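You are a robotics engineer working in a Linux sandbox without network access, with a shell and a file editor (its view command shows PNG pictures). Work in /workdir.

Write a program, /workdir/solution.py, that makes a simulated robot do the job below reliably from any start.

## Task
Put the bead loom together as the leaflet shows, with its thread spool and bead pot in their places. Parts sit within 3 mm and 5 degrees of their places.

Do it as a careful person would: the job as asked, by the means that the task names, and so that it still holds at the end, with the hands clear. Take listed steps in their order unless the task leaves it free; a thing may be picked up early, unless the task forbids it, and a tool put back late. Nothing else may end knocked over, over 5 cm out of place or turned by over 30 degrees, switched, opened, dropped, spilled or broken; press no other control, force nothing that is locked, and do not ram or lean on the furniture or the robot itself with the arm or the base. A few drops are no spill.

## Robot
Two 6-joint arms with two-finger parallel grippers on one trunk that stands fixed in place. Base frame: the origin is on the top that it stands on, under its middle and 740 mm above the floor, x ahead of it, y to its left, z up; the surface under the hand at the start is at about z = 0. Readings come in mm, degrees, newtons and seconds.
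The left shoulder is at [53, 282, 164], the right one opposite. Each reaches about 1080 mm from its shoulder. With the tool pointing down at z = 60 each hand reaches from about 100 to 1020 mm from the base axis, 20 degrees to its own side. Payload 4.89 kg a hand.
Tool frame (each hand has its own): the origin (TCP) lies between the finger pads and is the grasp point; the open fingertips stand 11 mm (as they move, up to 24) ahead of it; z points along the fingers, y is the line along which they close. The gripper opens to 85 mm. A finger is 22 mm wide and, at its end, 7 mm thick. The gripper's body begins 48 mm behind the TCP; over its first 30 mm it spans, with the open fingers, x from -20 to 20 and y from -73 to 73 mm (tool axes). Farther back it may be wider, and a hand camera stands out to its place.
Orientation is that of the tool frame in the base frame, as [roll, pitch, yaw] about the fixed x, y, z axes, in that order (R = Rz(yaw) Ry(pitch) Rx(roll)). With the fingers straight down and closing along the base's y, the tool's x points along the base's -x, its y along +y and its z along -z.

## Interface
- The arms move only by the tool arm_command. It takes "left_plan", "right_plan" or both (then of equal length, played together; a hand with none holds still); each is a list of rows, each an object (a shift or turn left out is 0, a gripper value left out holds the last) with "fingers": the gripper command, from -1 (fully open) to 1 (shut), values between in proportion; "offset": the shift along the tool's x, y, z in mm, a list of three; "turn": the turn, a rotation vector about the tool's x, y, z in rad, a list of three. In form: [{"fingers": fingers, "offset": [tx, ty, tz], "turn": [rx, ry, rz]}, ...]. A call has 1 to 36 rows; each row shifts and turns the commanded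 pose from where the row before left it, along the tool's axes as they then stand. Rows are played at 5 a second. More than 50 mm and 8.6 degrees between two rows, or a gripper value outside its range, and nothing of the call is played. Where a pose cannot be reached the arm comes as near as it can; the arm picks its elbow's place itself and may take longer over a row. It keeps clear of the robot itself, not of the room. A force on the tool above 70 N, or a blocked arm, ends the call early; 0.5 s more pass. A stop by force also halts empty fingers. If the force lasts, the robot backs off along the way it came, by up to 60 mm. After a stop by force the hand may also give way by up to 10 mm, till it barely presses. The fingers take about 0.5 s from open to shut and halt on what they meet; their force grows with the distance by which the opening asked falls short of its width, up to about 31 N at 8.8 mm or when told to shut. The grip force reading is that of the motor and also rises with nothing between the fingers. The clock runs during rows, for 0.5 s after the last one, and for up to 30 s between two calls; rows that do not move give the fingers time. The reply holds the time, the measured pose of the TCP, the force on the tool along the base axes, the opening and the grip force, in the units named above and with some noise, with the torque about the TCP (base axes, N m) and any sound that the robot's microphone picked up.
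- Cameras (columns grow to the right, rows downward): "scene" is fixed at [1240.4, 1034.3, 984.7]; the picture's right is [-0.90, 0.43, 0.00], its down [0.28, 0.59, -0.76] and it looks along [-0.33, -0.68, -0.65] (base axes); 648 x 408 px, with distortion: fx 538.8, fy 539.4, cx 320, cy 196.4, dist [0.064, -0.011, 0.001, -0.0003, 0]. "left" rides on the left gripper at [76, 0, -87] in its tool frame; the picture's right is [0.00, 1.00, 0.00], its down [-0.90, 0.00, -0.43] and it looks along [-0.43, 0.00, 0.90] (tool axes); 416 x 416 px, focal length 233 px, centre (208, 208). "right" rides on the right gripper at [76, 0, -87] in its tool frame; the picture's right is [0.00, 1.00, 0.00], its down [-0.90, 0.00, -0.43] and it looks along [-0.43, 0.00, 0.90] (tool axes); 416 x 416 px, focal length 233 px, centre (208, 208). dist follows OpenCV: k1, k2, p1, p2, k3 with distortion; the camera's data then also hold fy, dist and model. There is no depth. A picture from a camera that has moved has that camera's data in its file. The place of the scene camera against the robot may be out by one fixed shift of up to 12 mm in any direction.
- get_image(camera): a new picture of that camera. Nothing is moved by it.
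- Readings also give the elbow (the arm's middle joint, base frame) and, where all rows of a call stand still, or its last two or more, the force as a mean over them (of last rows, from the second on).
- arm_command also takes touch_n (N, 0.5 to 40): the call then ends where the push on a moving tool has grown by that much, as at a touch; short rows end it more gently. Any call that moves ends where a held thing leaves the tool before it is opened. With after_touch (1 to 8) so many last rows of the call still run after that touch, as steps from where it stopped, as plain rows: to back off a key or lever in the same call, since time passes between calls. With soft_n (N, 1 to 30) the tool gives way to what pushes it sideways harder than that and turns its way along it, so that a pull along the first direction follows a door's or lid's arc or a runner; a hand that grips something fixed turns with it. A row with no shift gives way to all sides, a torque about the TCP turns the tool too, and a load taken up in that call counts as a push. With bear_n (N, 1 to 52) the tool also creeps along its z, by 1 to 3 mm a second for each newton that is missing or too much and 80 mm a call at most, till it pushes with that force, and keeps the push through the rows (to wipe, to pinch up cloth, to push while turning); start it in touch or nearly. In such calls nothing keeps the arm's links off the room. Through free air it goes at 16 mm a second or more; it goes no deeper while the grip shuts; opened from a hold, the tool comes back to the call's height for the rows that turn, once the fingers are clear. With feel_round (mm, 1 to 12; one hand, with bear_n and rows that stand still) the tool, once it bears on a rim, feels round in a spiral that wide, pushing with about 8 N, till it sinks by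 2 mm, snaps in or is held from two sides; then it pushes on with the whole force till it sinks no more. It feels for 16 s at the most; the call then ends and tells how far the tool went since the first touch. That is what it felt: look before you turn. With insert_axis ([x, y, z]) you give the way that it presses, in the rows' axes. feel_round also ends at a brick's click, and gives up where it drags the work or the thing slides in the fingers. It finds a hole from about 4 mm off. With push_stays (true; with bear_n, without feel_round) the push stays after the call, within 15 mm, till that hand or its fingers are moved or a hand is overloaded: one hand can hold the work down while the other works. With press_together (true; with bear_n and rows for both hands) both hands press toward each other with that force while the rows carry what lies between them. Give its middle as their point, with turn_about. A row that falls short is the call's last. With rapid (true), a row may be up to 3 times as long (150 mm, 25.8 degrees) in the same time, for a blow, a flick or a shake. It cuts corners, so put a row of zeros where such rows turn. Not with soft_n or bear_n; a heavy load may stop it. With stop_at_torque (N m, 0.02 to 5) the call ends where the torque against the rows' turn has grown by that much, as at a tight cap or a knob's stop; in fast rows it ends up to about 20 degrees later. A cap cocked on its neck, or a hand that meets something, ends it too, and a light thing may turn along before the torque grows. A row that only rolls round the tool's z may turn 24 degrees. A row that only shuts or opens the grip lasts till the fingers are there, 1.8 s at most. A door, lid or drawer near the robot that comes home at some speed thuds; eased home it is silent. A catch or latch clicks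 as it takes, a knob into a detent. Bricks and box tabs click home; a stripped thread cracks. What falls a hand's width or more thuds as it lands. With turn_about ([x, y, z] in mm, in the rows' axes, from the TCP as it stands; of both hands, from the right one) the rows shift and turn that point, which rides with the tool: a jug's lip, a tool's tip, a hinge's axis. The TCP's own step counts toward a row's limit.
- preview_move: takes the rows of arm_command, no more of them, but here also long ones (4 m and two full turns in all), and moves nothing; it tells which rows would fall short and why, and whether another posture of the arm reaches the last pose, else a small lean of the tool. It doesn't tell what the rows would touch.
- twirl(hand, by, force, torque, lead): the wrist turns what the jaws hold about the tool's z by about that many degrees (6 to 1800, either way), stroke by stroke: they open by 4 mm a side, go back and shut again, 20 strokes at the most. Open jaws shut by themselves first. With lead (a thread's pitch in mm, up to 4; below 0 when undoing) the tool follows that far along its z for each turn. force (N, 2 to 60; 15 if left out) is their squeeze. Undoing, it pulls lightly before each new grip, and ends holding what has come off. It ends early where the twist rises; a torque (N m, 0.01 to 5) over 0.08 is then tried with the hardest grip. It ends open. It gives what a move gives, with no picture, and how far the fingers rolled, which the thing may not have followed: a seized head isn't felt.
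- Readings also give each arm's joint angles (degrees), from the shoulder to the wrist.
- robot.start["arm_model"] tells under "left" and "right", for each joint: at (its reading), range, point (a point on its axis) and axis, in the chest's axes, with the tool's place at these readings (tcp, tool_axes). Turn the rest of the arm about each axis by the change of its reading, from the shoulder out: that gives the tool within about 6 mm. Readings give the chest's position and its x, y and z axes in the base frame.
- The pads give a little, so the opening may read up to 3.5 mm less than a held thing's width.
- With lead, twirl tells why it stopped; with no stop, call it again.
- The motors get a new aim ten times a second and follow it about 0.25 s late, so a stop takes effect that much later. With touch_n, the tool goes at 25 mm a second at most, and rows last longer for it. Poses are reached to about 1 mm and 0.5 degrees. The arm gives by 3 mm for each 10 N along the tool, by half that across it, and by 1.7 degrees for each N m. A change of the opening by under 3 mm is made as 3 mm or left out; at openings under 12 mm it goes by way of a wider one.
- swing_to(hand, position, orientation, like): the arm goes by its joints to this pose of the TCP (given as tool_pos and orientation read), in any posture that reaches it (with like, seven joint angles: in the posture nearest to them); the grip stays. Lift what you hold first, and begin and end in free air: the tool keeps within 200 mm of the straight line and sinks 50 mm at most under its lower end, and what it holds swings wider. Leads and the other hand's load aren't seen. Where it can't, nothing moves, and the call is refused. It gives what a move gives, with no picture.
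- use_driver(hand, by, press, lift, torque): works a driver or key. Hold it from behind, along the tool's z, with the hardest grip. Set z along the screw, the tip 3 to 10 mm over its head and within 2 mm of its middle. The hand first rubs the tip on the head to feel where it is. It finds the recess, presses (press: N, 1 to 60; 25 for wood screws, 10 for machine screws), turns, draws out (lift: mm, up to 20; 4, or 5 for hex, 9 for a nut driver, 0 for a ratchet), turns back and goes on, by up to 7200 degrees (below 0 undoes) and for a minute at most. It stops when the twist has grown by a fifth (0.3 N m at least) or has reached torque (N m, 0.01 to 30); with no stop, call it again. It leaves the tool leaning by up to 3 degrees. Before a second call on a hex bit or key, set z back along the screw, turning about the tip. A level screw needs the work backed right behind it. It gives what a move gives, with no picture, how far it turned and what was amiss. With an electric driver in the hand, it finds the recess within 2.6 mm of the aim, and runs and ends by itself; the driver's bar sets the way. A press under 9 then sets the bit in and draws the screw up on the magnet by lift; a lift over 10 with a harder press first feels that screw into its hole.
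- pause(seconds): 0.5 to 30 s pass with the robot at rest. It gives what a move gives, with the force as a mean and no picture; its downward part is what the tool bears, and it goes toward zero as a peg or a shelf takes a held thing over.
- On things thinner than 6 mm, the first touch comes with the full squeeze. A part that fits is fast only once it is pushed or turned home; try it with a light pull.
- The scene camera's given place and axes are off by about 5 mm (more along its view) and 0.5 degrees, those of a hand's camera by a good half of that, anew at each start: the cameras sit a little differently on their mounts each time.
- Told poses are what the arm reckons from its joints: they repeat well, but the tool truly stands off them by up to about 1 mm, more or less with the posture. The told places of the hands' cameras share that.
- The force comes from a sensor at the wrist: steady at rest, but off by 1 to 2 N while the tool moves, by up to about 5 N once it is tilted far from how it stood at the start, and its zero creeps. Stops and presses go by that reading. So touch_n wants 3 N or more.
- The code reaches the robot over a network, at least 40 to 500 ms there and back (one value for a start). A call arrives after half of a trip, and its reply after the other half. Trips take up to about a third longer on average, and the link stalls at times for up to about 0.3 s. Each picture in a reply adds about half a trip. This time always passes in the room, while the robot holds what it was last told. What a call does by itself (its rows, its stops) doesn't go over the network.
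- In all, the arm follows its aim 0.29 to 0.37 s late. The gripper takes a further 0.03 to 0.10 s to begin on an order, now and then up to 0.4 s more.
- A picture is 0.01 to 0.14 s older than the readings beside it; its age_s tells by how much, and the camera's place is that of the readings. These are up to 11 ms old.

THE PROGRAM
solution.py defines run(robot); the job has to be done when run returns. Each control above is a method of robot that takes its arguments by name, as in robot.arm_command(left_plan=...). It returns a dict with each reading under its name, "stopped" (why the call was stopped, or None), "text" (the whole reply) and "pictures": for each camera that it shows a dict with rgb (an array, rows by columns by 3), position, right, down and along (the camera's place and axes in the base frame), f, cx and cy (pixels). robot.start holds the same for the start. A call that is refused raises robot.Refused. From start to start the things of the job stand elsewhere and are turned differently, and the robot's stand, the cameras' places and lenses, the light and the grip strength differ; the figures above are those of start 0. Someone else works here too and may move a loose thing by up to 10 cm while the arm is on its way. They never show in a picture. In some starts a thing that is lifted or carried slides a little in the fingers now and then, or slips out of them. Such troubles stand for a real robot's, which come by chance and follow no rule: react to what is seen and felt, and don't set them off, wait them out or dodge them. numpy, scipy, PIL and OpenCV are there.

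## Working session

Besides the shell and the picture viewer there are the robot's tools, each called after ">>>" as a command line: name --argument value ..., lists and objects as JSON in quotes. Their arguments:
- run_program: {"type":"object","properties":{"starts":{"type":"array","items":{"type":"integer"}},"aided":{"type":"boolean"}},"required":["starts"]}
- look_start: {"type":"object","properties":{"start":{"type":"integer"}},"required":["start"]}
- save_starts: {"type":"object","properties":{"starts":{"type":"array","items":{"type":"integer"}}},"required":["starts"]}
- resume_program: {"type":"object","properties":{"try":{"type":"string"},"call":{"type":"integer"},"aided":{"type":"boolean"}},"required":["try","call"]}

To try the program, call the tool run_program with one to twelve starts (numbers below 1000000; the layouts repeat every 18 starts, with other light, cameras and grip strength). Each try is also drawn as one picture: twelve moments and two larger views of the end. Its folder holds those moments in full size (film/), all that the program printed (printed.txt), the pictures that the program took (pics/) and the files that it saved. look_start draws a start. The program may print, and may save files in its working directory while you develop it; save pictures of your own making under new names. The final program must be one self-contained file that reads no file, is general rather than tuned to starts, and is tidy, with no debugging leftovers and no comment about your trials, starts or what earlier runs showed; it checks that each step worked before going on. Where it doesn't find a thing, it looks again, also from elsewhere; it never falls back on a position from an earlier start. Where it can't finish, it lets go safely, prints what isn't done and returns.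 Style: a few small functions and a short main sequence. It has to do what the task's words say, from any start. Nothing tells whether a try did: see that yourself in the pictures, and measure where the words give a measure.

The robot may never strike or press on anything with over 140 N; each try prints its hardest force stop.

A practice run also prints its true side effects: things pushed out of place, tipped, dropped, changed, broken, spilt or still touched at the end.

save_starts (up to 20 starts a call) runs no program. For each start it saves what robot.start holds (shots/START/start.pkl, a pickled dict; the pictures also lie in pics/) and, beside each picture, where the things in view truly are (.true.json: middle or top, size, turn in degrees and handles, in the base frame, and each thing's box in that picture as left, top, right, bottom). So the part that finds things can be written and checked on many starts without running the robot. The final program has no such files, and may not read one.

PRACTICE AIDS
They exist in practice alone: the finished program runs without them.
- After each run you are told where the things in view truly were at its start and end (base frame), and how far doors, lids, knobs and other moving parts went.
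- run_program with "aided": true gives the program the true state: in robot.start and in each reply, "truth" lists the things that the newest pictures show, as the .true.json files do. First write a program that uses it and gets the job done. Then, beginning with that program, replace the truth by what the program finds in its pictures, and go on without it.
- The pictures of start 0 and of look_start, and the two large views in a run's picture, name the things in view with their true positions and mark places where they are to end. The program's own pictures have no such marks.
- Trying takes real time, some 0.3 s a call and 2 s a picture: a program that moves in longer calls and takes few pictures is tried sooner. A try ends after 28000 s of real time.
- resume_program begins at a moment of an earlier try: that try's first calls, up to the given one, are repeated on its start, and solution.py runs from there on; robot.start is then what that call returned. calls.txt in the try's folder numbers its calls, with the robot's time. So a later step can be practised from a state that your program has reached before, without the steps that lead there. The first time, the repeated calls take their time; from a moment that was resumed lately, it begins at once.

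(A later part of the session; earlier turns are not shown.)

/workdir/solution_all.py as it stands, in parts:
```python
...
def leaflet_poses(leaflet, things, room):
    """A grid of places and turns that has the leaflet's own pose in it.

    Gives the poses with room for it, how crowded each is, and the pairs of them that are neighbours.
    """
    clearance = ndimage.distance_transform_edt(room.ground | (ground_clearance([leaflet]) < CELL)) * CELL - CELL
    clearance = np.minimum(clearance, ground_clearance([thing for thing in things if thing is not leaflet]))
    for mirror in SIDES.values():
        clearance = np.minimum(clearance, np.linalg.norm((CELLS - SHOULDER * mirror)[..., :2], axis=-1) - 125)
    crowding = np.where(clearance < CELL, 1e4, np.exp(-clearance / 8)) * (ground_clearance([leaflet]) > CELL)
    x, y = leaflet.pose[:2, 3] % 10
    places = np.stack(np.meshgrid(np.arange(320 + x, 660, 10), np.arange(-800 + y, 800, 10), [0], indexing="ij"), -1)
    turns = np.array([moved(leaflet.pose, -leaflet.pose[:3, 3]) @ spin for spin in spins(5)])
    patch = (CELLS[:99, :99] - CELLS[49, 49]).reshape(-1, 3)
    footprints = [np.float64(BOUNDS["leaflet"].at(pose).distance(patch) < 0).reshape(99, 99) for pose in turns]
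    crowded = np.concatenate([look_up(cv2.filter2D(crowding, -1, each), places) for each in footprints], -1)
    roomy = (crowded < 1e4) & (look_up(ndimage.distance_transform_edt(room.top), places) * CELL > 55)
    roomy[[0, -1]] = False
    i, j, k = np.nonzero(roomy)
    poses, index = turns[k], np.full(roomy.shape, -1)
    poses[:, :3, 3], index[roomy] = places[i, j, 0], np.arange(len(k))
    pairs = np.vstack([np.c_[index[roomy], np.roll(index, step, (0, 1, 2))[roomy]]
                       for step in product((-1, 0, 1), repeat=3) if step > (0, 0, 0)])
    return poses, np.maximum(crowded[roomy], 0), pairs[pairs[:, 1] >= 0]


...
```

View /workdir/v/a.png

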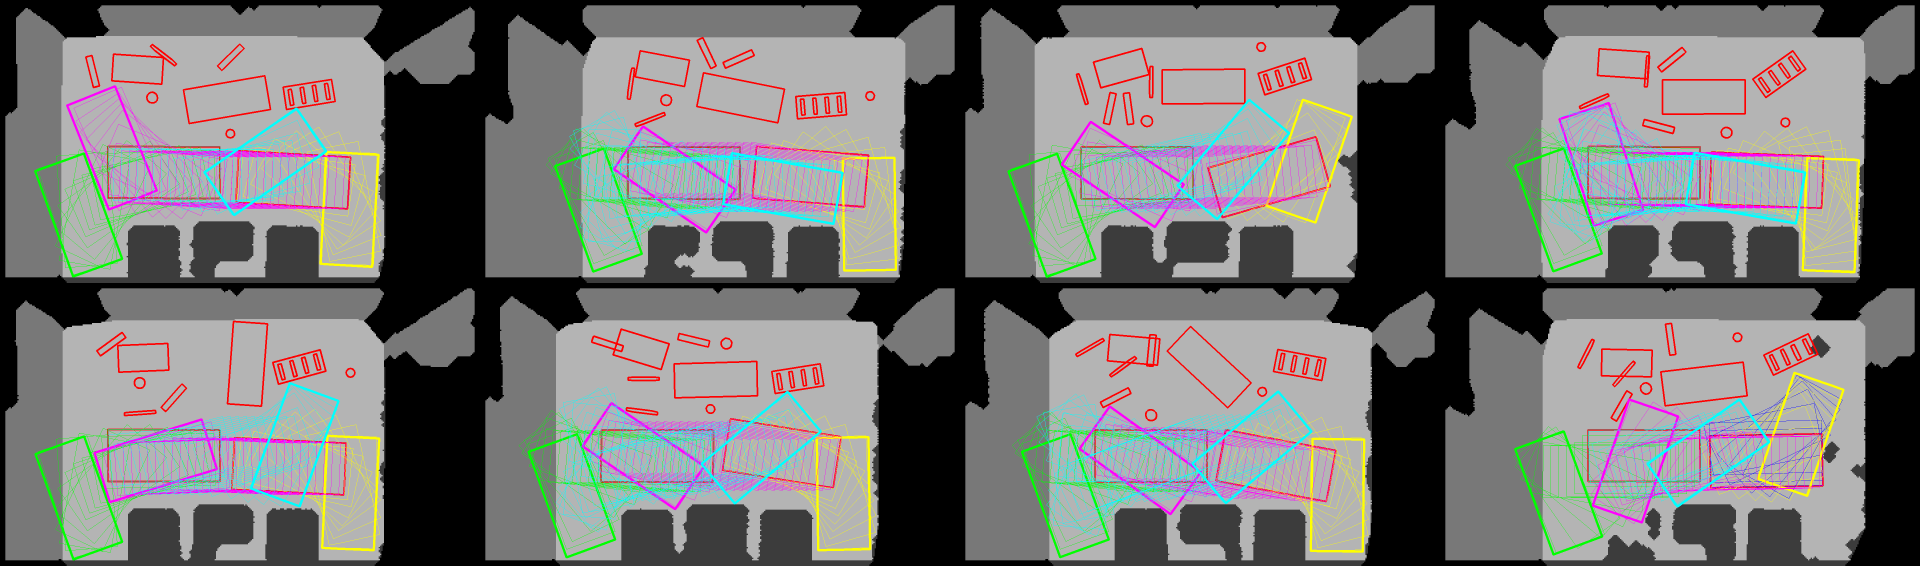

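>>> run_program --starts '[66,67]' --aided true

```text
start 66: the program ran to its end; ended at 2920 s after 1208 calls; force stops 0; side effects: jc leaflet was pushed out of place; picture: runs/013_start66/film.png
truly, at the start (base frame, mm): loom base middle [806.0, 70.0, 26.0], turned 86.0 degrees; notched side plate middle [889.0, -319.0, 46.0], turned -25.0 degrees; notched side plate middle [909.0, -277.0, 46.0], turned -25.0 degrees; notched side plate middle [928.0, -235.0, 46.0], turned -25.0 degrees; notched side plate middle [948.0, -194.0, 46.0], turned -25.0 degrees; wooden roller middle [895.0, 500.0, 11.0], turned -166.0 degrees; steel warp bar middle [742.0, 262.0, 6.0], turned 98.0 degrees; wooden roller middle [996.0, 139.0, 11.0], turned 61.0 degrees; steel warp bar middle [802.0, 427.0, 6.0], turned -172.0 degrees; purple thread spool middle [751.0, -195.0, 19.0], turned -44.0 degrees; orange bead pot middle [743.0, 323.0, 18.0], turned -6.0 degrees; leaflet middle [554.0, 285.0, 133.0], turned -90.0 degrees; jump ring wire spool middle [400.0, -670.0, 75.0], turned -180.0 degrees; blue gemstone middle [308.0, 267.0, 13.0], turned -90.0 degrees; red gemstone middle [250.0, 322.0, 14.0], turned -90.0 degrees; jar lid middle [500.0, -890.0, 128.0], turned 180.0 degrees
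truly, at the end (base frame, mm): loom base middle [799.0, 72.0, 26.0], turned 87.0 degrees; notched side plate middle [751.0, -38.0, 49.0], turned -93.0 degrees; notched side plate middle [835.0, -43.0, 49.0], turned -93.0 degrees; notched side plate middle [847.0, 181.0, 49.0], turned 87.0 degrees; notched side plate middle [763.0, 186.0, 49.0], turned 87.0 degrees; wooden roller middle [792.0, -55.0, 56.0], turned 87.0 degrees; steel warp bar middle [794.0, -24.0, 83.0], turned 87.0 degrees; wooden roller middle [805.0, 197.0, 56.0], turned 87.0 degrees; steel warp bar middle [804.0, 166.0, 83.0], turned 87.0 degrees; purple thread spool middle [797.0, 36.0, 39.0], turned -50.0 degrees; orange bead pot middle [801.0, 108.0, 30.0], turned -48.0 degrees; jump ring wire spool middle [400.0, -670.0, 75.0], turned -180.0 degrees
Setback: the roller slipped out of the fingers.
Setback: the bar slipped out of the fingers.
Setback: the leaflet is not where it was.
Setback: the leaflet is not where it was.
Setback: the leaflet is not where it was.
Setback: the leaflet is not where it was.
Setback: the leaflet is not where it was.
Setback: the leaflet is not where it was.
Setback: the leaflet is not where it was.
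Setback: the leaflet is not where it was.
Setback: the leaflet is not where it was.
Setback: the leaflet is not where it was.
Setback: the leaflet is not where it was.
Setback: the leaflet is not where it was.
Setback: the leaflet is not where it was.
Setback: the leaflet is not where it was.
Setback: the leaflet is not where it was.
Setback: the leaflet is not where it was.
Setback: the leaflet is not where it was.
Setback: the leaflet is not where it was.
Setback: the leaflet is not where it was.
Setback: the leaflet is not where it was.
Setback: the leaflet is not where it was.
Not done: 1 x pot not in place; a leaflet is not back in its place

start 67: the program ran to its end; ended at 3502 s after 1567 calls; force stops 0; side effects: jc leaflet was pushed out of place; picture: runs/013_start67/film.png
truly, at the start (base frame, mm): loom base middle [857.0, -92.0, 26.0], turned 2.0 degrees; notched side plate middle [818.0, -386.0, 46.0], turned -20.0 degrees; notched side plate middle [834.0, -343.0, 46.0], turned -20.0 degrees; notched side plate middle [849.0, -300.0, 46.0], turned -20.0 degrees; notched side plate middle [865.0, -257.0, 46.0], turned -20.0 degrees; wooden roller middle [950.0, 395.0, 17.0], turned 14.0 degrees; steel warp bar middle [721.0, 334.0, 6.0], turned 139.0 degrees; wooden roller middle [722.0, 176.0, 11.0], turned -9.0 degrees; steel warp bar middle [820.0, 201.0, 6.0], turned 157.0 degrees; purple thread spool middle [982.0, -245.0, 19.0], turned -160.0 degrees; orange bead pot middle [923.0, 51.0, 18.0], turned 147.0 degrees; leaflet middle [554.0, 235.0, 133.0], turned -90.0 degrees; leaflet middle [520.0, -214.0, 133.0], turned 90.0 degrees; blue gemstone middle [308.0, 217.0, 13.0], turned -90.0 degrees; green gemstone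 middle [308.0, 324.0, 12.0], turned -90.0 degrees; green gemstone middle [250.0, 216.0, 12.0], turned -90.0 degrees
truly, at the end (base frame, mm): loom base middle [845.0, -87.0, 26.0], turned 1.0 degrees; notched side plate middle [733.0, -130.0, 49.0], turned -179.0 degrees; notched side plate middle [732.0, -46.0, 49.0], turned -179.0 degrees; notched side plate middle [956.0, -43.0, 49.0], turned 1.0 degrees; notched side plate middle [957.0, -127.0, 49.0], turned 1.0 degrees; wooden roller middle [970.0, -86.0, 56.0], turned 1.0 degrees; steel warp bar middle [940.0, -86.0, 83.0], turned 1.0 degrees; wooden roller middle [719.0, -88.0, 56.0], turned 1.0 degrees; steel warp bar middle [749.0, -88.0, 83.0], turned -179.0 degrees; purple thread spool middle [809.0, -87.0, 39.0], turned 107.0 degrees; orange bead pot middle [881.0, -86.0, 30.0], turned 28.0 degrees; leaflet middle [403.0, 482.0, 133.0], turned 9.0 degrees; jump ring wire spool middle [400.0, -720.0, 75.0], turned -180.0 degrees; leaflet middle [621.0, -481.0, 133.0], turned 162.0 degrees
Setback: the fingers met something on their way to the pot.
Setback: the pot does not go in.
Setback: the leaflet is not where it was.
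Setback: the leaflet is not where it was.
Setback: the leaflet is not where it was.
Setback: the leaflet is not where it was.
Setback: the leaflet is not where it was.
Setback: the leaflet is not where it was.
Setback: the leaflet is not where it was.
Setback: the leaflet is not where it was.
Setback: the leaflet is not where it was.
Setback: the leaflet is not where it was.
Setback: the leaflet is not where it was.
Setback: the leaflet is not where it was.
Setback: the leaflet is not where it was.
Setback: the leaflet is not where it was.
Setback: the leaflet is not where it was.
Setback: the leaflet is not where it was.
Setback: the leaflet is not where it was.
Setback: the leaflet is not where it was.
Setback: the leaflet is not where it was.
Setback: the leaflet is not where it was.
Setback: the leaflet is not where it was.
Setback: the leaflet is not where it was.
Setback: the leaflet is not where it was.
Setback: the leaflet is not where it was.
Setback: the leaflet is not where it was.
Setback: the leaflet is not where it was.
Setback: the leaflet is not where it was.
Setback: the leaflet is not where it was.
Setback: the leaflet is not where it was.
Not done: 1 x pot not in place; a leaflet is not back in its place
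```

```bash
cd /workdir; grep -E "AUDIT|PLAN|SETBACK|height" runs/013_start66/log.txt | sed 's/AUDIT //; s/np.float64//g; s/array//g' | cut -c1-330 | head -75; tail -1 runs/013_start66/log.txt
```

```text
  81 survey base:-0.5,0.5,-0.0/0.2 leaflet:-1.6,0.5,0.0/-0.1 leaflet:-2.3,1.0,0.0/-0.1 rest:0.3,0.3,-0.0/-0.3 stand:0.3,0.6,-0.5/-0.2 plate:-0.0,1.1,-0.0/-0.2 plate:-0.5,0.8,-0.0/-0.2 plate:0.1,0.4,-0.0/-0.2 plate:-0.4,1.0,-0.0/-0.2 spool:-0.5,0.6,0.0/0.0 pot:-0.8,0.0,-0.5/0.0 roller:0.2,1.5,0.5/-0.0 roller:0.1,1.2,0.5/0.8 bar:-
  84 ==== PLAN plate ('right', (0.3), ([ 889. , -317.9,    5. ]), ([756.2, -38.4,   8. ]), ([-0.,  0., -1.]), ([ 0.,  0., -1.])) []
  95 before grip plate:1.3,0.5,-0.0/0.2
 106 aiming plate:-1.1,-0.3,0.5/-0.0 base:-0.4,0.6,0.0/0.2
 108 aiming plate:-0.9,-0.2,0.5/-0.1 base:-0.5,0.7,0.0/0.3
 113 height 0.7054601603918726
 115 released plate:-1.7,0.3,-0.0/0.1
 118 ==== PLAN plate ('right', (0.3), ([ 909.6, -276.8,    5. ]), ([839.1, -44.4,   8. ]), ([-0.,  0., -1.]), ([ 0.,  0., -1.])) []
 121 before grip plate:0.5,0.4,-0.0/0.0
 132 aiming plate:-1.0,-0.1,0.3/0.3 base:-0.8,0.4,0.0/0.1
 134 aiming plate:-0.6,-0.5,0.7/0.1 base:-0.8,0.5,0.0/0.1
 137 height 0.108613685414376
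 139 released plate:-1.7,-0.2,-0.0/0.1
 142 ==== PLAN plate ('right', (2.5), ([ 948.3, -193.2,    5. ]), ([770.8, 185. ,   8. ]), ([ 0.3, -0.1, -0.9]), ([ 0. ,  0.3, -0.9])) []
 145 before grip plate:-0.7,1.3,-0.0/-0.1
 163 aiming plate:-0.6,1.4,-0.1/-0.0 base:-0.8,2.1,0.0/0.1
 165 aiming plate:-0.4,0.8,-0.3/0.0 base:-0.7,1.8,0.0/0.1
 181 height -0.1899291686232054
 184 released plate:-0.2,1.6,-0.0/0.7
 200 ==== PLAN plate ('right', (0.3), ([ 927.8, -234.4,    5. ]), ([ 780., -390.,    0.]), ([ 0.2, -0.1, -1. ]), ([ 0.2, -0.1, -1. ])) []
 208 before grip plate:-1.3,1.9,-0.0/0.0
 217 aiming plate:-2.2,1.7,0.7/-0.0
 219 aiming plate:-2.2,1.9,1.5/-0.1
 222 height 2.2875470750108065
 225 released plate:-4.2,2.4,4.5/-0.1!!
 228 ==== PLAN plate ('right', (6.7), ([ 777.8, -389.7,    4.5]), ([846.7, 181.8,   8. ]), ([-0.1, -0.5, -0.9]), ([ 0.5, -0. , -0.9])) [('left', ([403.1, 495.5])), ('right', ([ 413.1, -407.9]))]
 234 before pinch leaflet:-0.2,0.5,0.0/-0.0
 249 shoved leaflet:-42.6,-22.9,0.0/0.6t4!!
 252 ==== PLAN plate ('right', (6.7), ([ 777.8, -389.7,    4.5]), ([846.7, 181.8,   8. ]), ([-0.1, -0.5, -0.9]), ([ 0.5, -0. , -0.9])) [('right', ([ 413.1, -407.9]))]
 257 before pinch leaflet:0.5,4.4,0.0/0.0
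 270 shoved leaflet:6.3,0.0,0.0/-0.2!!
 272 ==== PLAN plate ('right', (6.8), ([ 777.8, -389.7,    4.5]), ([846.7, 181.8,   8. ]), ([-0.1, -0.5, -0.9]), ([ 0.5, -0. , -0.9])) []
 278 before grip plate:0.8,4.9,2.8/-0.8!!
 291 aiming plate:-4.9,1.4,1.4/-0.3!! base:-3.4,1.2,0.0/-0.5
 294 aiming plate:-3.9,1.4,1.8/-0.7t2 base:-3.7,1.4,0.0/-0.6
 303 height 1.3704380161899667
 306 released plate:-2.4,1.8,-0.0/-0.2
 309 ==== PLAN spool ('left', (0.3), ([ 750.5, -194.4,    0. ]), ([794.4,  36.4,  20. ]), ([ 0.1, -0.1, -1. ]), ([ 0.1, -0.2, -1. ])) []
 316 before grip spool:0.3,0.8,0.0/0.0
 325 aiming spool:-0.1,0.2,0.5/0.0 base:0.3,0.2,0.0/-0.2
 327 aiming spool:0.4,0.4,-0.3/0.0 base:0.3,0.7,0.0/-0.4
 331 height 0.2686649359105999
 333 released spool:0.4,0.5,0.0/0.0
 336 ==== PLAN pot ('left', (0.0), ([742.2, 323. ,   0. ]), ([801.5, 107.4,  12. ]), ([-0.,  0., -1.]), ([ 0.,  0., -1.])) []
 341 before grip pot:-1.9,3.2,-0.5/0.0
 351 aiming pot:-1.0,0.8,-25.9/0.0!! base:-0.5,0.5,0.0/-0.2
 353 aiming pot:-0.3,1.0,-25.4/0.0!! base:-0.3,0.5,0.0/-0.2
 356 height -7.599990805081395
 358 released pot:-0.2,1.5,-0.5/0.0
 362 ==== PLAN roller ('left', (1.7), ([895.1, 501.2,  11.5]), ([791.6, -54.3,  56. ]), ([-0. ,  0.2, -1. ]), ([ 0.2, -0. , -1. ])) []
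 367 before grip roller:0.0,-0.1,0.5/0.4
 376 aiming roller:-1.0,0.5,-1.5/-0.3 base:-0.0,-0.2,0.0/-0.3
 378 aiming roller:-1.4,-0.1,-1.1/-0.3 base:0.4,-0.5,0.0/-0.3
 381 height -0.8416903210997262
 384 released roller:-0.1,0.6,-0.0/-0.2
 387 ==== PLAN roller ('left', (2.9), ([996.2, 140.5,  11.5]), ([806.1, 196.2,  56. ]), ([ 0.3, -0.2, -0.9]), ([ 0.3, -0.2, -0.9])) []
 392 before grip roller:0.3,0.7,0.5/-0.1
 395 SETBACK the roller slipped out of the fingers
 437 survey base:-0.6,0.3,0.0/-0.2 leaflet:-41.7,-9.0,0.0/-0.4t2!! leaflet:-1.6,0.4,0.0/0.0 rest:-0.2,0.6,-0.0/-0.2 stand:-0.2,0.9,-0.5/-0.2 plate:-0.9,0.8,-0.0/-0.2 plate:-0.0,1.1,-0.0/-0.2 plate:-0.4,0.7,-0.0/-0.2 plate:-0.3,0.5,-0.0/0.8 spool:-0.7,0.3,0.0/0.0 pot:-0.6,1.2,-0.5/0.0 roller:-0.0,0.5,1.0/0.1 roller:-0.7,1.5,-0.0/
 440 ==== PLAN roller ('left', (2.9), ([996. , 139.5,  12. ]), ([805.4, 197.1,  56. ]), ([ 0.3, -0.2, -0.9]), ([ 0.3, -0.2, -0.9])) []
 449 before grip roller:1.0,1.0,-2.0/0.4
 460 aiming roller:0.3,1.1,-0.7/0.0 base:-1.1,0.4,0.0/-0.2
 462 aiming roller:0.3,1.1,-1.5/-0.0 base:-1.2,0.7,0.0/-0.2
 466 height -1.0875240550976741
 469 released roller:0.0,0.1,-0.0/-0.1
 473 ==== PLAN bar ('left', (4.1), ([741.3, 263.2,   6. ]), ([793. , -24.1,  82.5]), ([ 0.2,  0. , -1. ]), ([ 0.2, -0. , -1. ])) []
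 478 before grip bar:-0.6,0.6,0.0/-0.1
 488 aiming bar:-0.5,0.4,0.6/0.2 base:-0.4,0.2,0.0/-0.2
 491 aiming bar:-1.1,0.4,0.8/-0.5 base:-0.6,0.4,0.0/-0.2
 494 height 2.198026863872869
 497 released bar:-0.7,1.0,-0.5/-0.1
 500 ==== PLAN bar ('left', (6.0), ([801.9, 428.1,   4.3]), ([803.8, 166.8,  82.5]), ([-0., -0., -1.]), ([ 0., -0., -1.])) []
 505 before grip bar:-1.0,-0.7,1.8/-0.4
 509 SETBACK the bar slipped out of the fingers
 548 survey base:-0.7,-0.0,0.0/-0.2 leaflet:-6.5,-2.7,0.0/-0.3t2!! leaflet:-0.8,0.2,0.0/0.1 rest:-0.4,1.1,0.0/-0.3 stand:-0.5,1.0,-0.5/-0.1 plate:-0.9,0.5,-0.0/-0.2 plate:-0.1,0.8,-0.0/-0.2 plate:-0.5,0.5,-0.0/-0.2 plate:-0.4,0.2,-0.0/-0.2 spool:-0.7,0.0,0.0/0.0 pot:-0.7,0.9,-0.5/0.0 roller:0.3,0.8,-0.0/-0.2 roller:-0.8,1.2,-0.0
1742 END
```

```bash
cd /workdir; wc -l src/*.py dev/z.py; cat dev/build.sh; cat src/a_geo.py src/b_kit.py
```

```text
  181 src/a_geo.py
  119 src/b_kit.py
   70 src/c_arm.py
  446 src/d_see.py
   80 src/d_wroom.py
  218 src/e_plan.py
   98 src/e_shove.py
  107 src/f_hand.py
  267 src/g_job.py
   42 dev/z.py
 1628 total
#!/bin/bash
# build.sh dev|final
cd /workdir
if [ "$1" = dev ]; then cat src/*.py dev/z.py > solution.py
else cat src/*.py | grep -v -E '^\s*(note|audit)\(' > solution.py; fi
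python3 -c "import ast;ast.parse(open('/workdir/solution.py').read())"; wc -l solution.py
"""Puts the bead loom together: side plates, then spool and bead pot, then rollers and warp bars.

Things are found by fitting their known shapes to the pictures. Every grip is chosen so that the
arm clears the room both where it takes a part and where it sets it down.
Lengths are in mm, angles in degrees, poses are 4 x 4 matrices in the robot's base frame.
"""
from contextlib import suppress
from dataclasses import dataclass, field, replace
from functools import cached_property, lru_cache
from itertools import product
from operator import itemgetter

import cv2
import numpy as np
from scipy import ndimage, sparse
from scipy.sparse.csgraph import dijkstra
from scipy.spatial.transform import Rotation


# ---------------------------------------------------------------- poses

UP = np.array([0.0, 0.0, 1.0])


def shift(x=0.0, y=0.0, z=0.0):
    pose = np.eye(4)
    pose[:3, 3] = x, y, z
    return pose


def turn(axes, *angles):
    """A turn about the fixed axes named, in that order."""
    pose = np.eye(4)
    pose[:3, :3] = Rotation.from_euler(axes, angles, degrees=True).as_matrix()
    return pose


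def inverse(pose):
    return np.linalg.inv(pose)


def carry(pose, points):
    """Points given in the frame of a pose (or of many poses), in the frame around it."""
    return points @ np.swapaxes(pose[..., :3, :3], -1, -2) + pose[..., None, :3, 3]


def unit(vectors):
    return vectors / np.maximum(np.linalg.norm(vectors, axis=-1, keepdims=True), 1e-9)


def dot(a, b):
    return (a * b).sum(-1)


def radial(angle):
    """Level unit vectors at these angles (rad)."""
    return np.stack([np.cos(angle), np.sin(angle), np.zeros_like(angle)], -1)


def step_pose(steps):
    """The pose for each step: a shift and a rotation vector (rad), six numbers in all."""
    poses = np.tile(np.eye(4), steps.shape[:-1] + (1, 1))
    poses[..., :3, :3] = Rotation.from_rotvec(steps[..., 3:].reshape(-1, 3)).as_matrix().reshape(steps.shape[:-1] + (3, 3))
    poses[..., :3, 3] = steps[..., :3]
    return poses


def step_between(start, end):
    """The shift and rotation vector (rad) that lead from one pose to another, in the first one's axes."""
    relative = inverse(start) @ end
    return np.r_[relative[:3, 3], Rotation.from_matrix(relative[:3, :3]).as_rotvec()]


def moved(pose, by):
    """A pose shifted along the base axes."""
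    return shift(*by) @ pose


# ---------------------------------------------------------------- shapes

BOX_CORNERS = np.array(list(product((-1, 1), repeat=3)))
DRUM_CORNERS = np.vstack([radial(np.arange(16) * np.pi / 8) + side * UP for side in (-1, 1)])


@dataclass
class Solid:
    """A box, or a cylinder about its own z, of one colour."""
    colour: str
    pose: np.ndarray
    half: np.ndarray
    round: bool = False

    def distance(self, points):
        """How far points lie outside it; below zero inside."""
        away = np.abs((points - self.pose[:3, 3]) @ self.pose[:3, :3])
        if self.round:
            away = np.stack([np.hypot(away[:, 0], away[:, 1]), away[:, 2]], 1)
        away = away - self.half[-away.shape[1]:]
        return np.linalg.norm(np.maximum(away, 0), axis=1) + np.minimum(away.max(1), 0)

    def hit(self, eye, rays):
        """How far each ray runs to it (inf if it misses), and along which axis the face it meets lies."""
        eye, rays = (eye - self.pose[:3, 3]) @ self.pose[:3, :3], rays @ self.pose[:3, :3] + 1e-9
        middle, spread = -eye / rays, self.half / np.abs(rays)
        if self.round:
            flat = (rays[:, :2] ** 2).sum(1)
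            nearest = -(rays[:, :2] @ eye[:2]) / flat
            square = nearest ** 2 - (eye[:2] @ eye[:2] - self.half[0] ** 2) / flat
            middle[:, :2] = nearest[:, None]
            spread[:, :2] = np.where(square > 0, np.sqrt(np.abs(square)), -1)[:, None]
        enter, leave = (middle - spread).max(1), (middle + spread).min(1)
        return np.where((enter < leave) & (enter > 0), enter, np.inf), (middle - spread).argmax(1)

    def edges(self, eye, spacing):
        """Points on its edges and on its outline as seen from eye, and the edge's direction at each."""
        points, directions, lines = [], [], []
        if self.round:
            radius = self.half[0]
            count = int(np.clip(2 * np.pi * radius / spacing, 12, 60))
            rim = radial(np.linspace(0, 2 * np.pi, count, endpoint=False))
            points += [radius * rim + side * self.half * UP for side in (-1, 1)]
            directions += [np.cross(UP, rim)] * 2
            x, y, _ = (eye - self.pose[:3, 3]) @ self.pose[:3, :3]
            grazing = np.arccos(min(1, radius / np.hypot(x, y)))
            lines = [(radius * radial(np.arctan2(y, x) + side * grazing), 2) for side in (-1, 1)]
        else:
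            for axis, a, b in product(range(3), (-1, 1), (-1, 1)):
                lines.append((np.roll([0, a, b], axis) * self.half, axis))
        for middle, axis in lines:
            count = int(np.clip(2 * self.half[axis] / spacing, 1, 40))
            along = np.eye(3)[axis]
            points.append(middle + np.outer((2 * np.arange(count) + 1) / count - 1, along * self.half))
            directions.append(np.tile(along, (count, 1)))
        return carry(self.pose, np.vstack(points)), np.vstack(directions) @ self.pose[:3, :3].T

    def corners(self):
        """Points whose hull is its shape."""
        return carry(self.pose, (DRUM_CORNERS if self.round else BOX_CORNERS) * self.half)

    def balls(self):
        """Balls that fill it: their centres, with the radius as a fourth column."""
        radius = self.half.min()
        ticks = [np.linspace(-free, free, int(np.ceil(free / radius - 0.1)) + 1) for free in self.half - radius]
        centres = carry(self.pose, np.stack(np.meshgrid(*ticks), -1).reshape(-1, 3))
        return np.c_[centres, np.full(len(centres), radius)]

    def at(self, pose, grown=0.0):
        return Solid(self.colour, pose @ self.pose, self.half + grown, self.round)


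def box(colour, xs, ys, zs):
    ends = np.sort(np.array([xs, ys, zs], float), axis=1)
    return Solid(colour, shift(*ends.mean(1)), np.diff(ends)[:, 0] / 2)


def drum(colour, diameter, zs, x=0.0):
    return Solid(colour, shift(x, 0, np.mean(zs)), np.array([diameter, diameter, np.ptp(zs)]) / 2, True)


def slab(colour, xs, start, end, thickness):
    """A box that slants from one point to another, each given by its y and z."""
    (y0, z0), (y1, z1) = start, end
    pose = shift(np.mean(xs), (y0 + y1) / 2, (z0 + z1) / 2) @ turn("x", np.degrees(np.arctan2(z1 - z0, y1 - y0)))
    return Solid(colour, pose, np.array([np.ptp(xs), np.hypot(y1 - y0, z1 - z0), thickness]) / 2)


def corners_of(solids):
    return np.vstack([solid.corners() for solid in solids])


def bounding_box(solids):
    points = corners_of(solids)
    return box("", *np.stack([points.min(0), points.max(0)], 1))


def cast(solids, eye, points):
    """For the line of sight through each point: how far it runs, the solid it meets and which face."""
    rays = unit(points - eye)
    runs, faces = np.array([solid.hit(eye, rays) for solid in solids]).transpose(1, 0, 2)
    first, each = runs.argmin(0), np.arange(len(rays))
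    return runs[first, each], np.where(np.isfinite(runs.min(0)), first, -1), faces[first, each]


# ---------------------------------------------------------------- the kit

BASE_TOP, SLOT_X, SLOT_Y, SLOT_FLOOR = 20.0, 112.0, 42.0, 8.0
PEG_X, PEG_TOP, WELL_X, WELL_FLOOR = -36.0, 52.0, 36.0, 12.0
RACK_X, RACK_FLOOR = (-69, -23, 23, 69), 5.0
LOW_NOTCH, HIGH_NOTCH = (-14.0, 44.0), (16.5, 71.5)      # middle and floor, from a plate's foot


def rod(body, diameter, axle, cap, cap_diameter):
    ends = [solid for side in (-1, 1) for solid in (drum("brass", axle, (side * 34.6, side * 50)),
                                                    drum(cap, cap_diameter, (side * 50, side * 58.4)))]
    return [drum(body, diameter, (-34.6, 34.6))] + ends


def comb(*teeth):
    return [box("teal", (left, right), (-6, 6), (0, top)) for left, right, top in teeth]


SHAPES = {
    "base": [box("wood", (-155, 155), (-64, 64), (0, BASE_TOP)), drum("brass", 5, (BASE_TOP, PEG_TOP), PEG_X),
             drum("well", 41.7, (BASE_TOP - 1, BASE_TOP + 0.01), WELL_X)]
            + [box("slot", (x - 30.4, x + 30.4), (y - 6.4, y + 6.4), (BASE_TOP - 1, BASE_TOP + 0.01))
               for x in (-SLOT_X, SLOT_X) for y in (-SLOT_Y, SLOT_Y)],
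    "plate": comb((-30, -18.7, 55), (-18.7, -9.2, 44), (-9.2, 4, 55), (4, 12.8, 82), (12.8, 20.4, 71.5), (20.4, 30, 82)),
    "roller": rod("wood", 22, 8, "red", 23),
    "bar": rod("steel", 12, 6, "brass", 10),
    "spool": [drum("purple", 31.5, (3, 35)), drum("white", 32, (0, 3)), drum("white", 32, (35, 38))],
    "pot": [drum("orange", 40, (27, 35)), drum("glass", 38, (0, 27))],
    "stand": [box("walnut", (-92, 92), (-42, 42), (0, 15))],
    "rest": [box("walnut", (-94, 94), (-50, 50), (0, 5))]
            + [box("walnut", (x - 9, x + 9), (y - 4, y + 4), (5, 24)) for x in RACK_X for y in (-42, 42)],
    "leaflet": [slab("card", (-210, 210), (-96.5, 0), (55, 265), 3), box("card", (-210, 210), (-96.5, 96.5), (0, 3))]
               + [slab("unknown", (x - 2, x + 2), (70, -9), (-10, 160), 40) for x in (-126, 126)],
}
BOUNDS = {kind: bounding_box(solids) for kind, solids in SHAPES.items()}
STOCK = {"base": 1, "leaflet": 2, "rest": 1, "stand": 1, "plate": 4, "spool": 1, "pot": 1, "roller": 2, "bar": 2}


@dataclass(eq=False)
class Thing:
    kind: str
    pose: np.ndarray
    parts: list = field(default_factory=list)      # things that are sought together with it, posed in its frame

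    def solids(self):
        solids = SHAPES[self.kind] + [solid for part in self.parts for solid in part.solids()]
        return [solid.at(self.pose) for solid in solids]

    @property
    def middle(self):
        return (self.pose @ BOUNDS[self.kind].pose)[:3, 3]


def mismatch(kind, pose, other):
    """How many mm and degrees lie between two poses of a thing, leaving aside turns that don't show."""
    away = np.linalg.norm(Thing(kind, pose).middle - Thing(kind, other).middle)
    cosines = np.diag(pose[:3, :3].T @ other[:3, :3])
    cosine = {"pot": cosines[2], "plate": (cosines.sum() - 1) / 2, "base": cosines[0], "leaflet": cosines[0],
              "rest": abs(cosines[0]), "stand": abs(cosines[0])}.get(kind, abs(cosines[2]))
    return away, np.degrees(np.arccos(np.clip(cosine, -1, 1)))


def resting(kind, *attitudes):
    """Poses of a thing that lies on the table, turned in these ways."""
    return np.array([shift(0, 0, -corners_of(Thing(kind, pose).solids())[:, 2].min()) @ pose for pose in attitudes])


ATTITUDES = {kind: np.eye(4)[None] for kind in SHAPES} | {
    "plate": resting("plate", np.eye(4), turn("x", 90), turn("x", -90), turn("y", 90), turn("y", -90)),
    "roller": resting("roller", turn("x", 90)), "bar": resting("bar", turn("x", 90)),
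    "spool": resting("spool", np.eye(4), turn("x", 90)),
    "pot": resting("pot", np.eye(4), turn("x", 90), turn("x", 180))}


def slot_pose(end, side):
    """A plate's place in the base's frame: tall side towards the middle."""
    return shift(end * SLOT_X, side * SLOT_Y, SLOT_FLOOR) @ turn("z", 90 + 90 * end)


def notch_pose(end, notch, axle):
    """A rod's place in the base's frame: across the two plates at one end."""
    return shift(end * (SLOT_X - notch[0]), 0, SLOT_FLOOR + notch[1] + axle / 2) @ turn("x", 90)


PLACES = {      # in the leaflet's order
    "plate": [slot_pose(end, side) for end in (-1, 1) for side in (-1, 1)],
    "spool": [shift(PEG_X, 0, BASE_TOP)],
    "pot": [shift(WELL_X, 0, WELL_FLOOR)],
    "roller": [notch_pose(end, LOW_NOTCH, 8) for end in (-1, 1)],
    "bar": [notch_pose(end, HIGH_NOTCH, 6) for end in (-1, 1)],
}
RACK = [shift(x, 0, RACK_FLOOR) @ turn("z", angle) for angle in (90, -90) for x in RACK_X]
SEATS = {"base": PLACES, "stand": {"plate": RACK}}


def seats_in(holder, kind):
    return [holder.pose @ place for place in SEATS.get(holder.kind, {}).get(kind, [])]


def sits_at(part, seat):
    """Whether a part is in a seat. One that has not dropped in lies at least 7 mm off."""
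    away, turned = mismatch(part.kind, part.pose, seat)
    return away < 4.5 and turned < 8


def distances(points, things, far):
    """How far points lie from the table and from these things; what is farther than far is not told apart."""
    flat = points.reshape(-1, 3)
    found = flat[:, 2].copy()
    for thing in things:
        bounds = BOUNDS[thing.kind].at(thing.pose)
        across = bounds.pose[:3, 1]
        near = np.flatnonzero(np.abs(flat @ across - bounds.pose[:3, 3] @ across) < bounds.half[1] + far)
        near = near[bounds.distance(flat[near]) < np.minimum(found[near], far)]
        for solid in thing.solids() if len(near) else ():
            found[near] = np.minimum(found[near], solid.distance(flat[near]))
    return found.reshape(points.shape[:-1])
```

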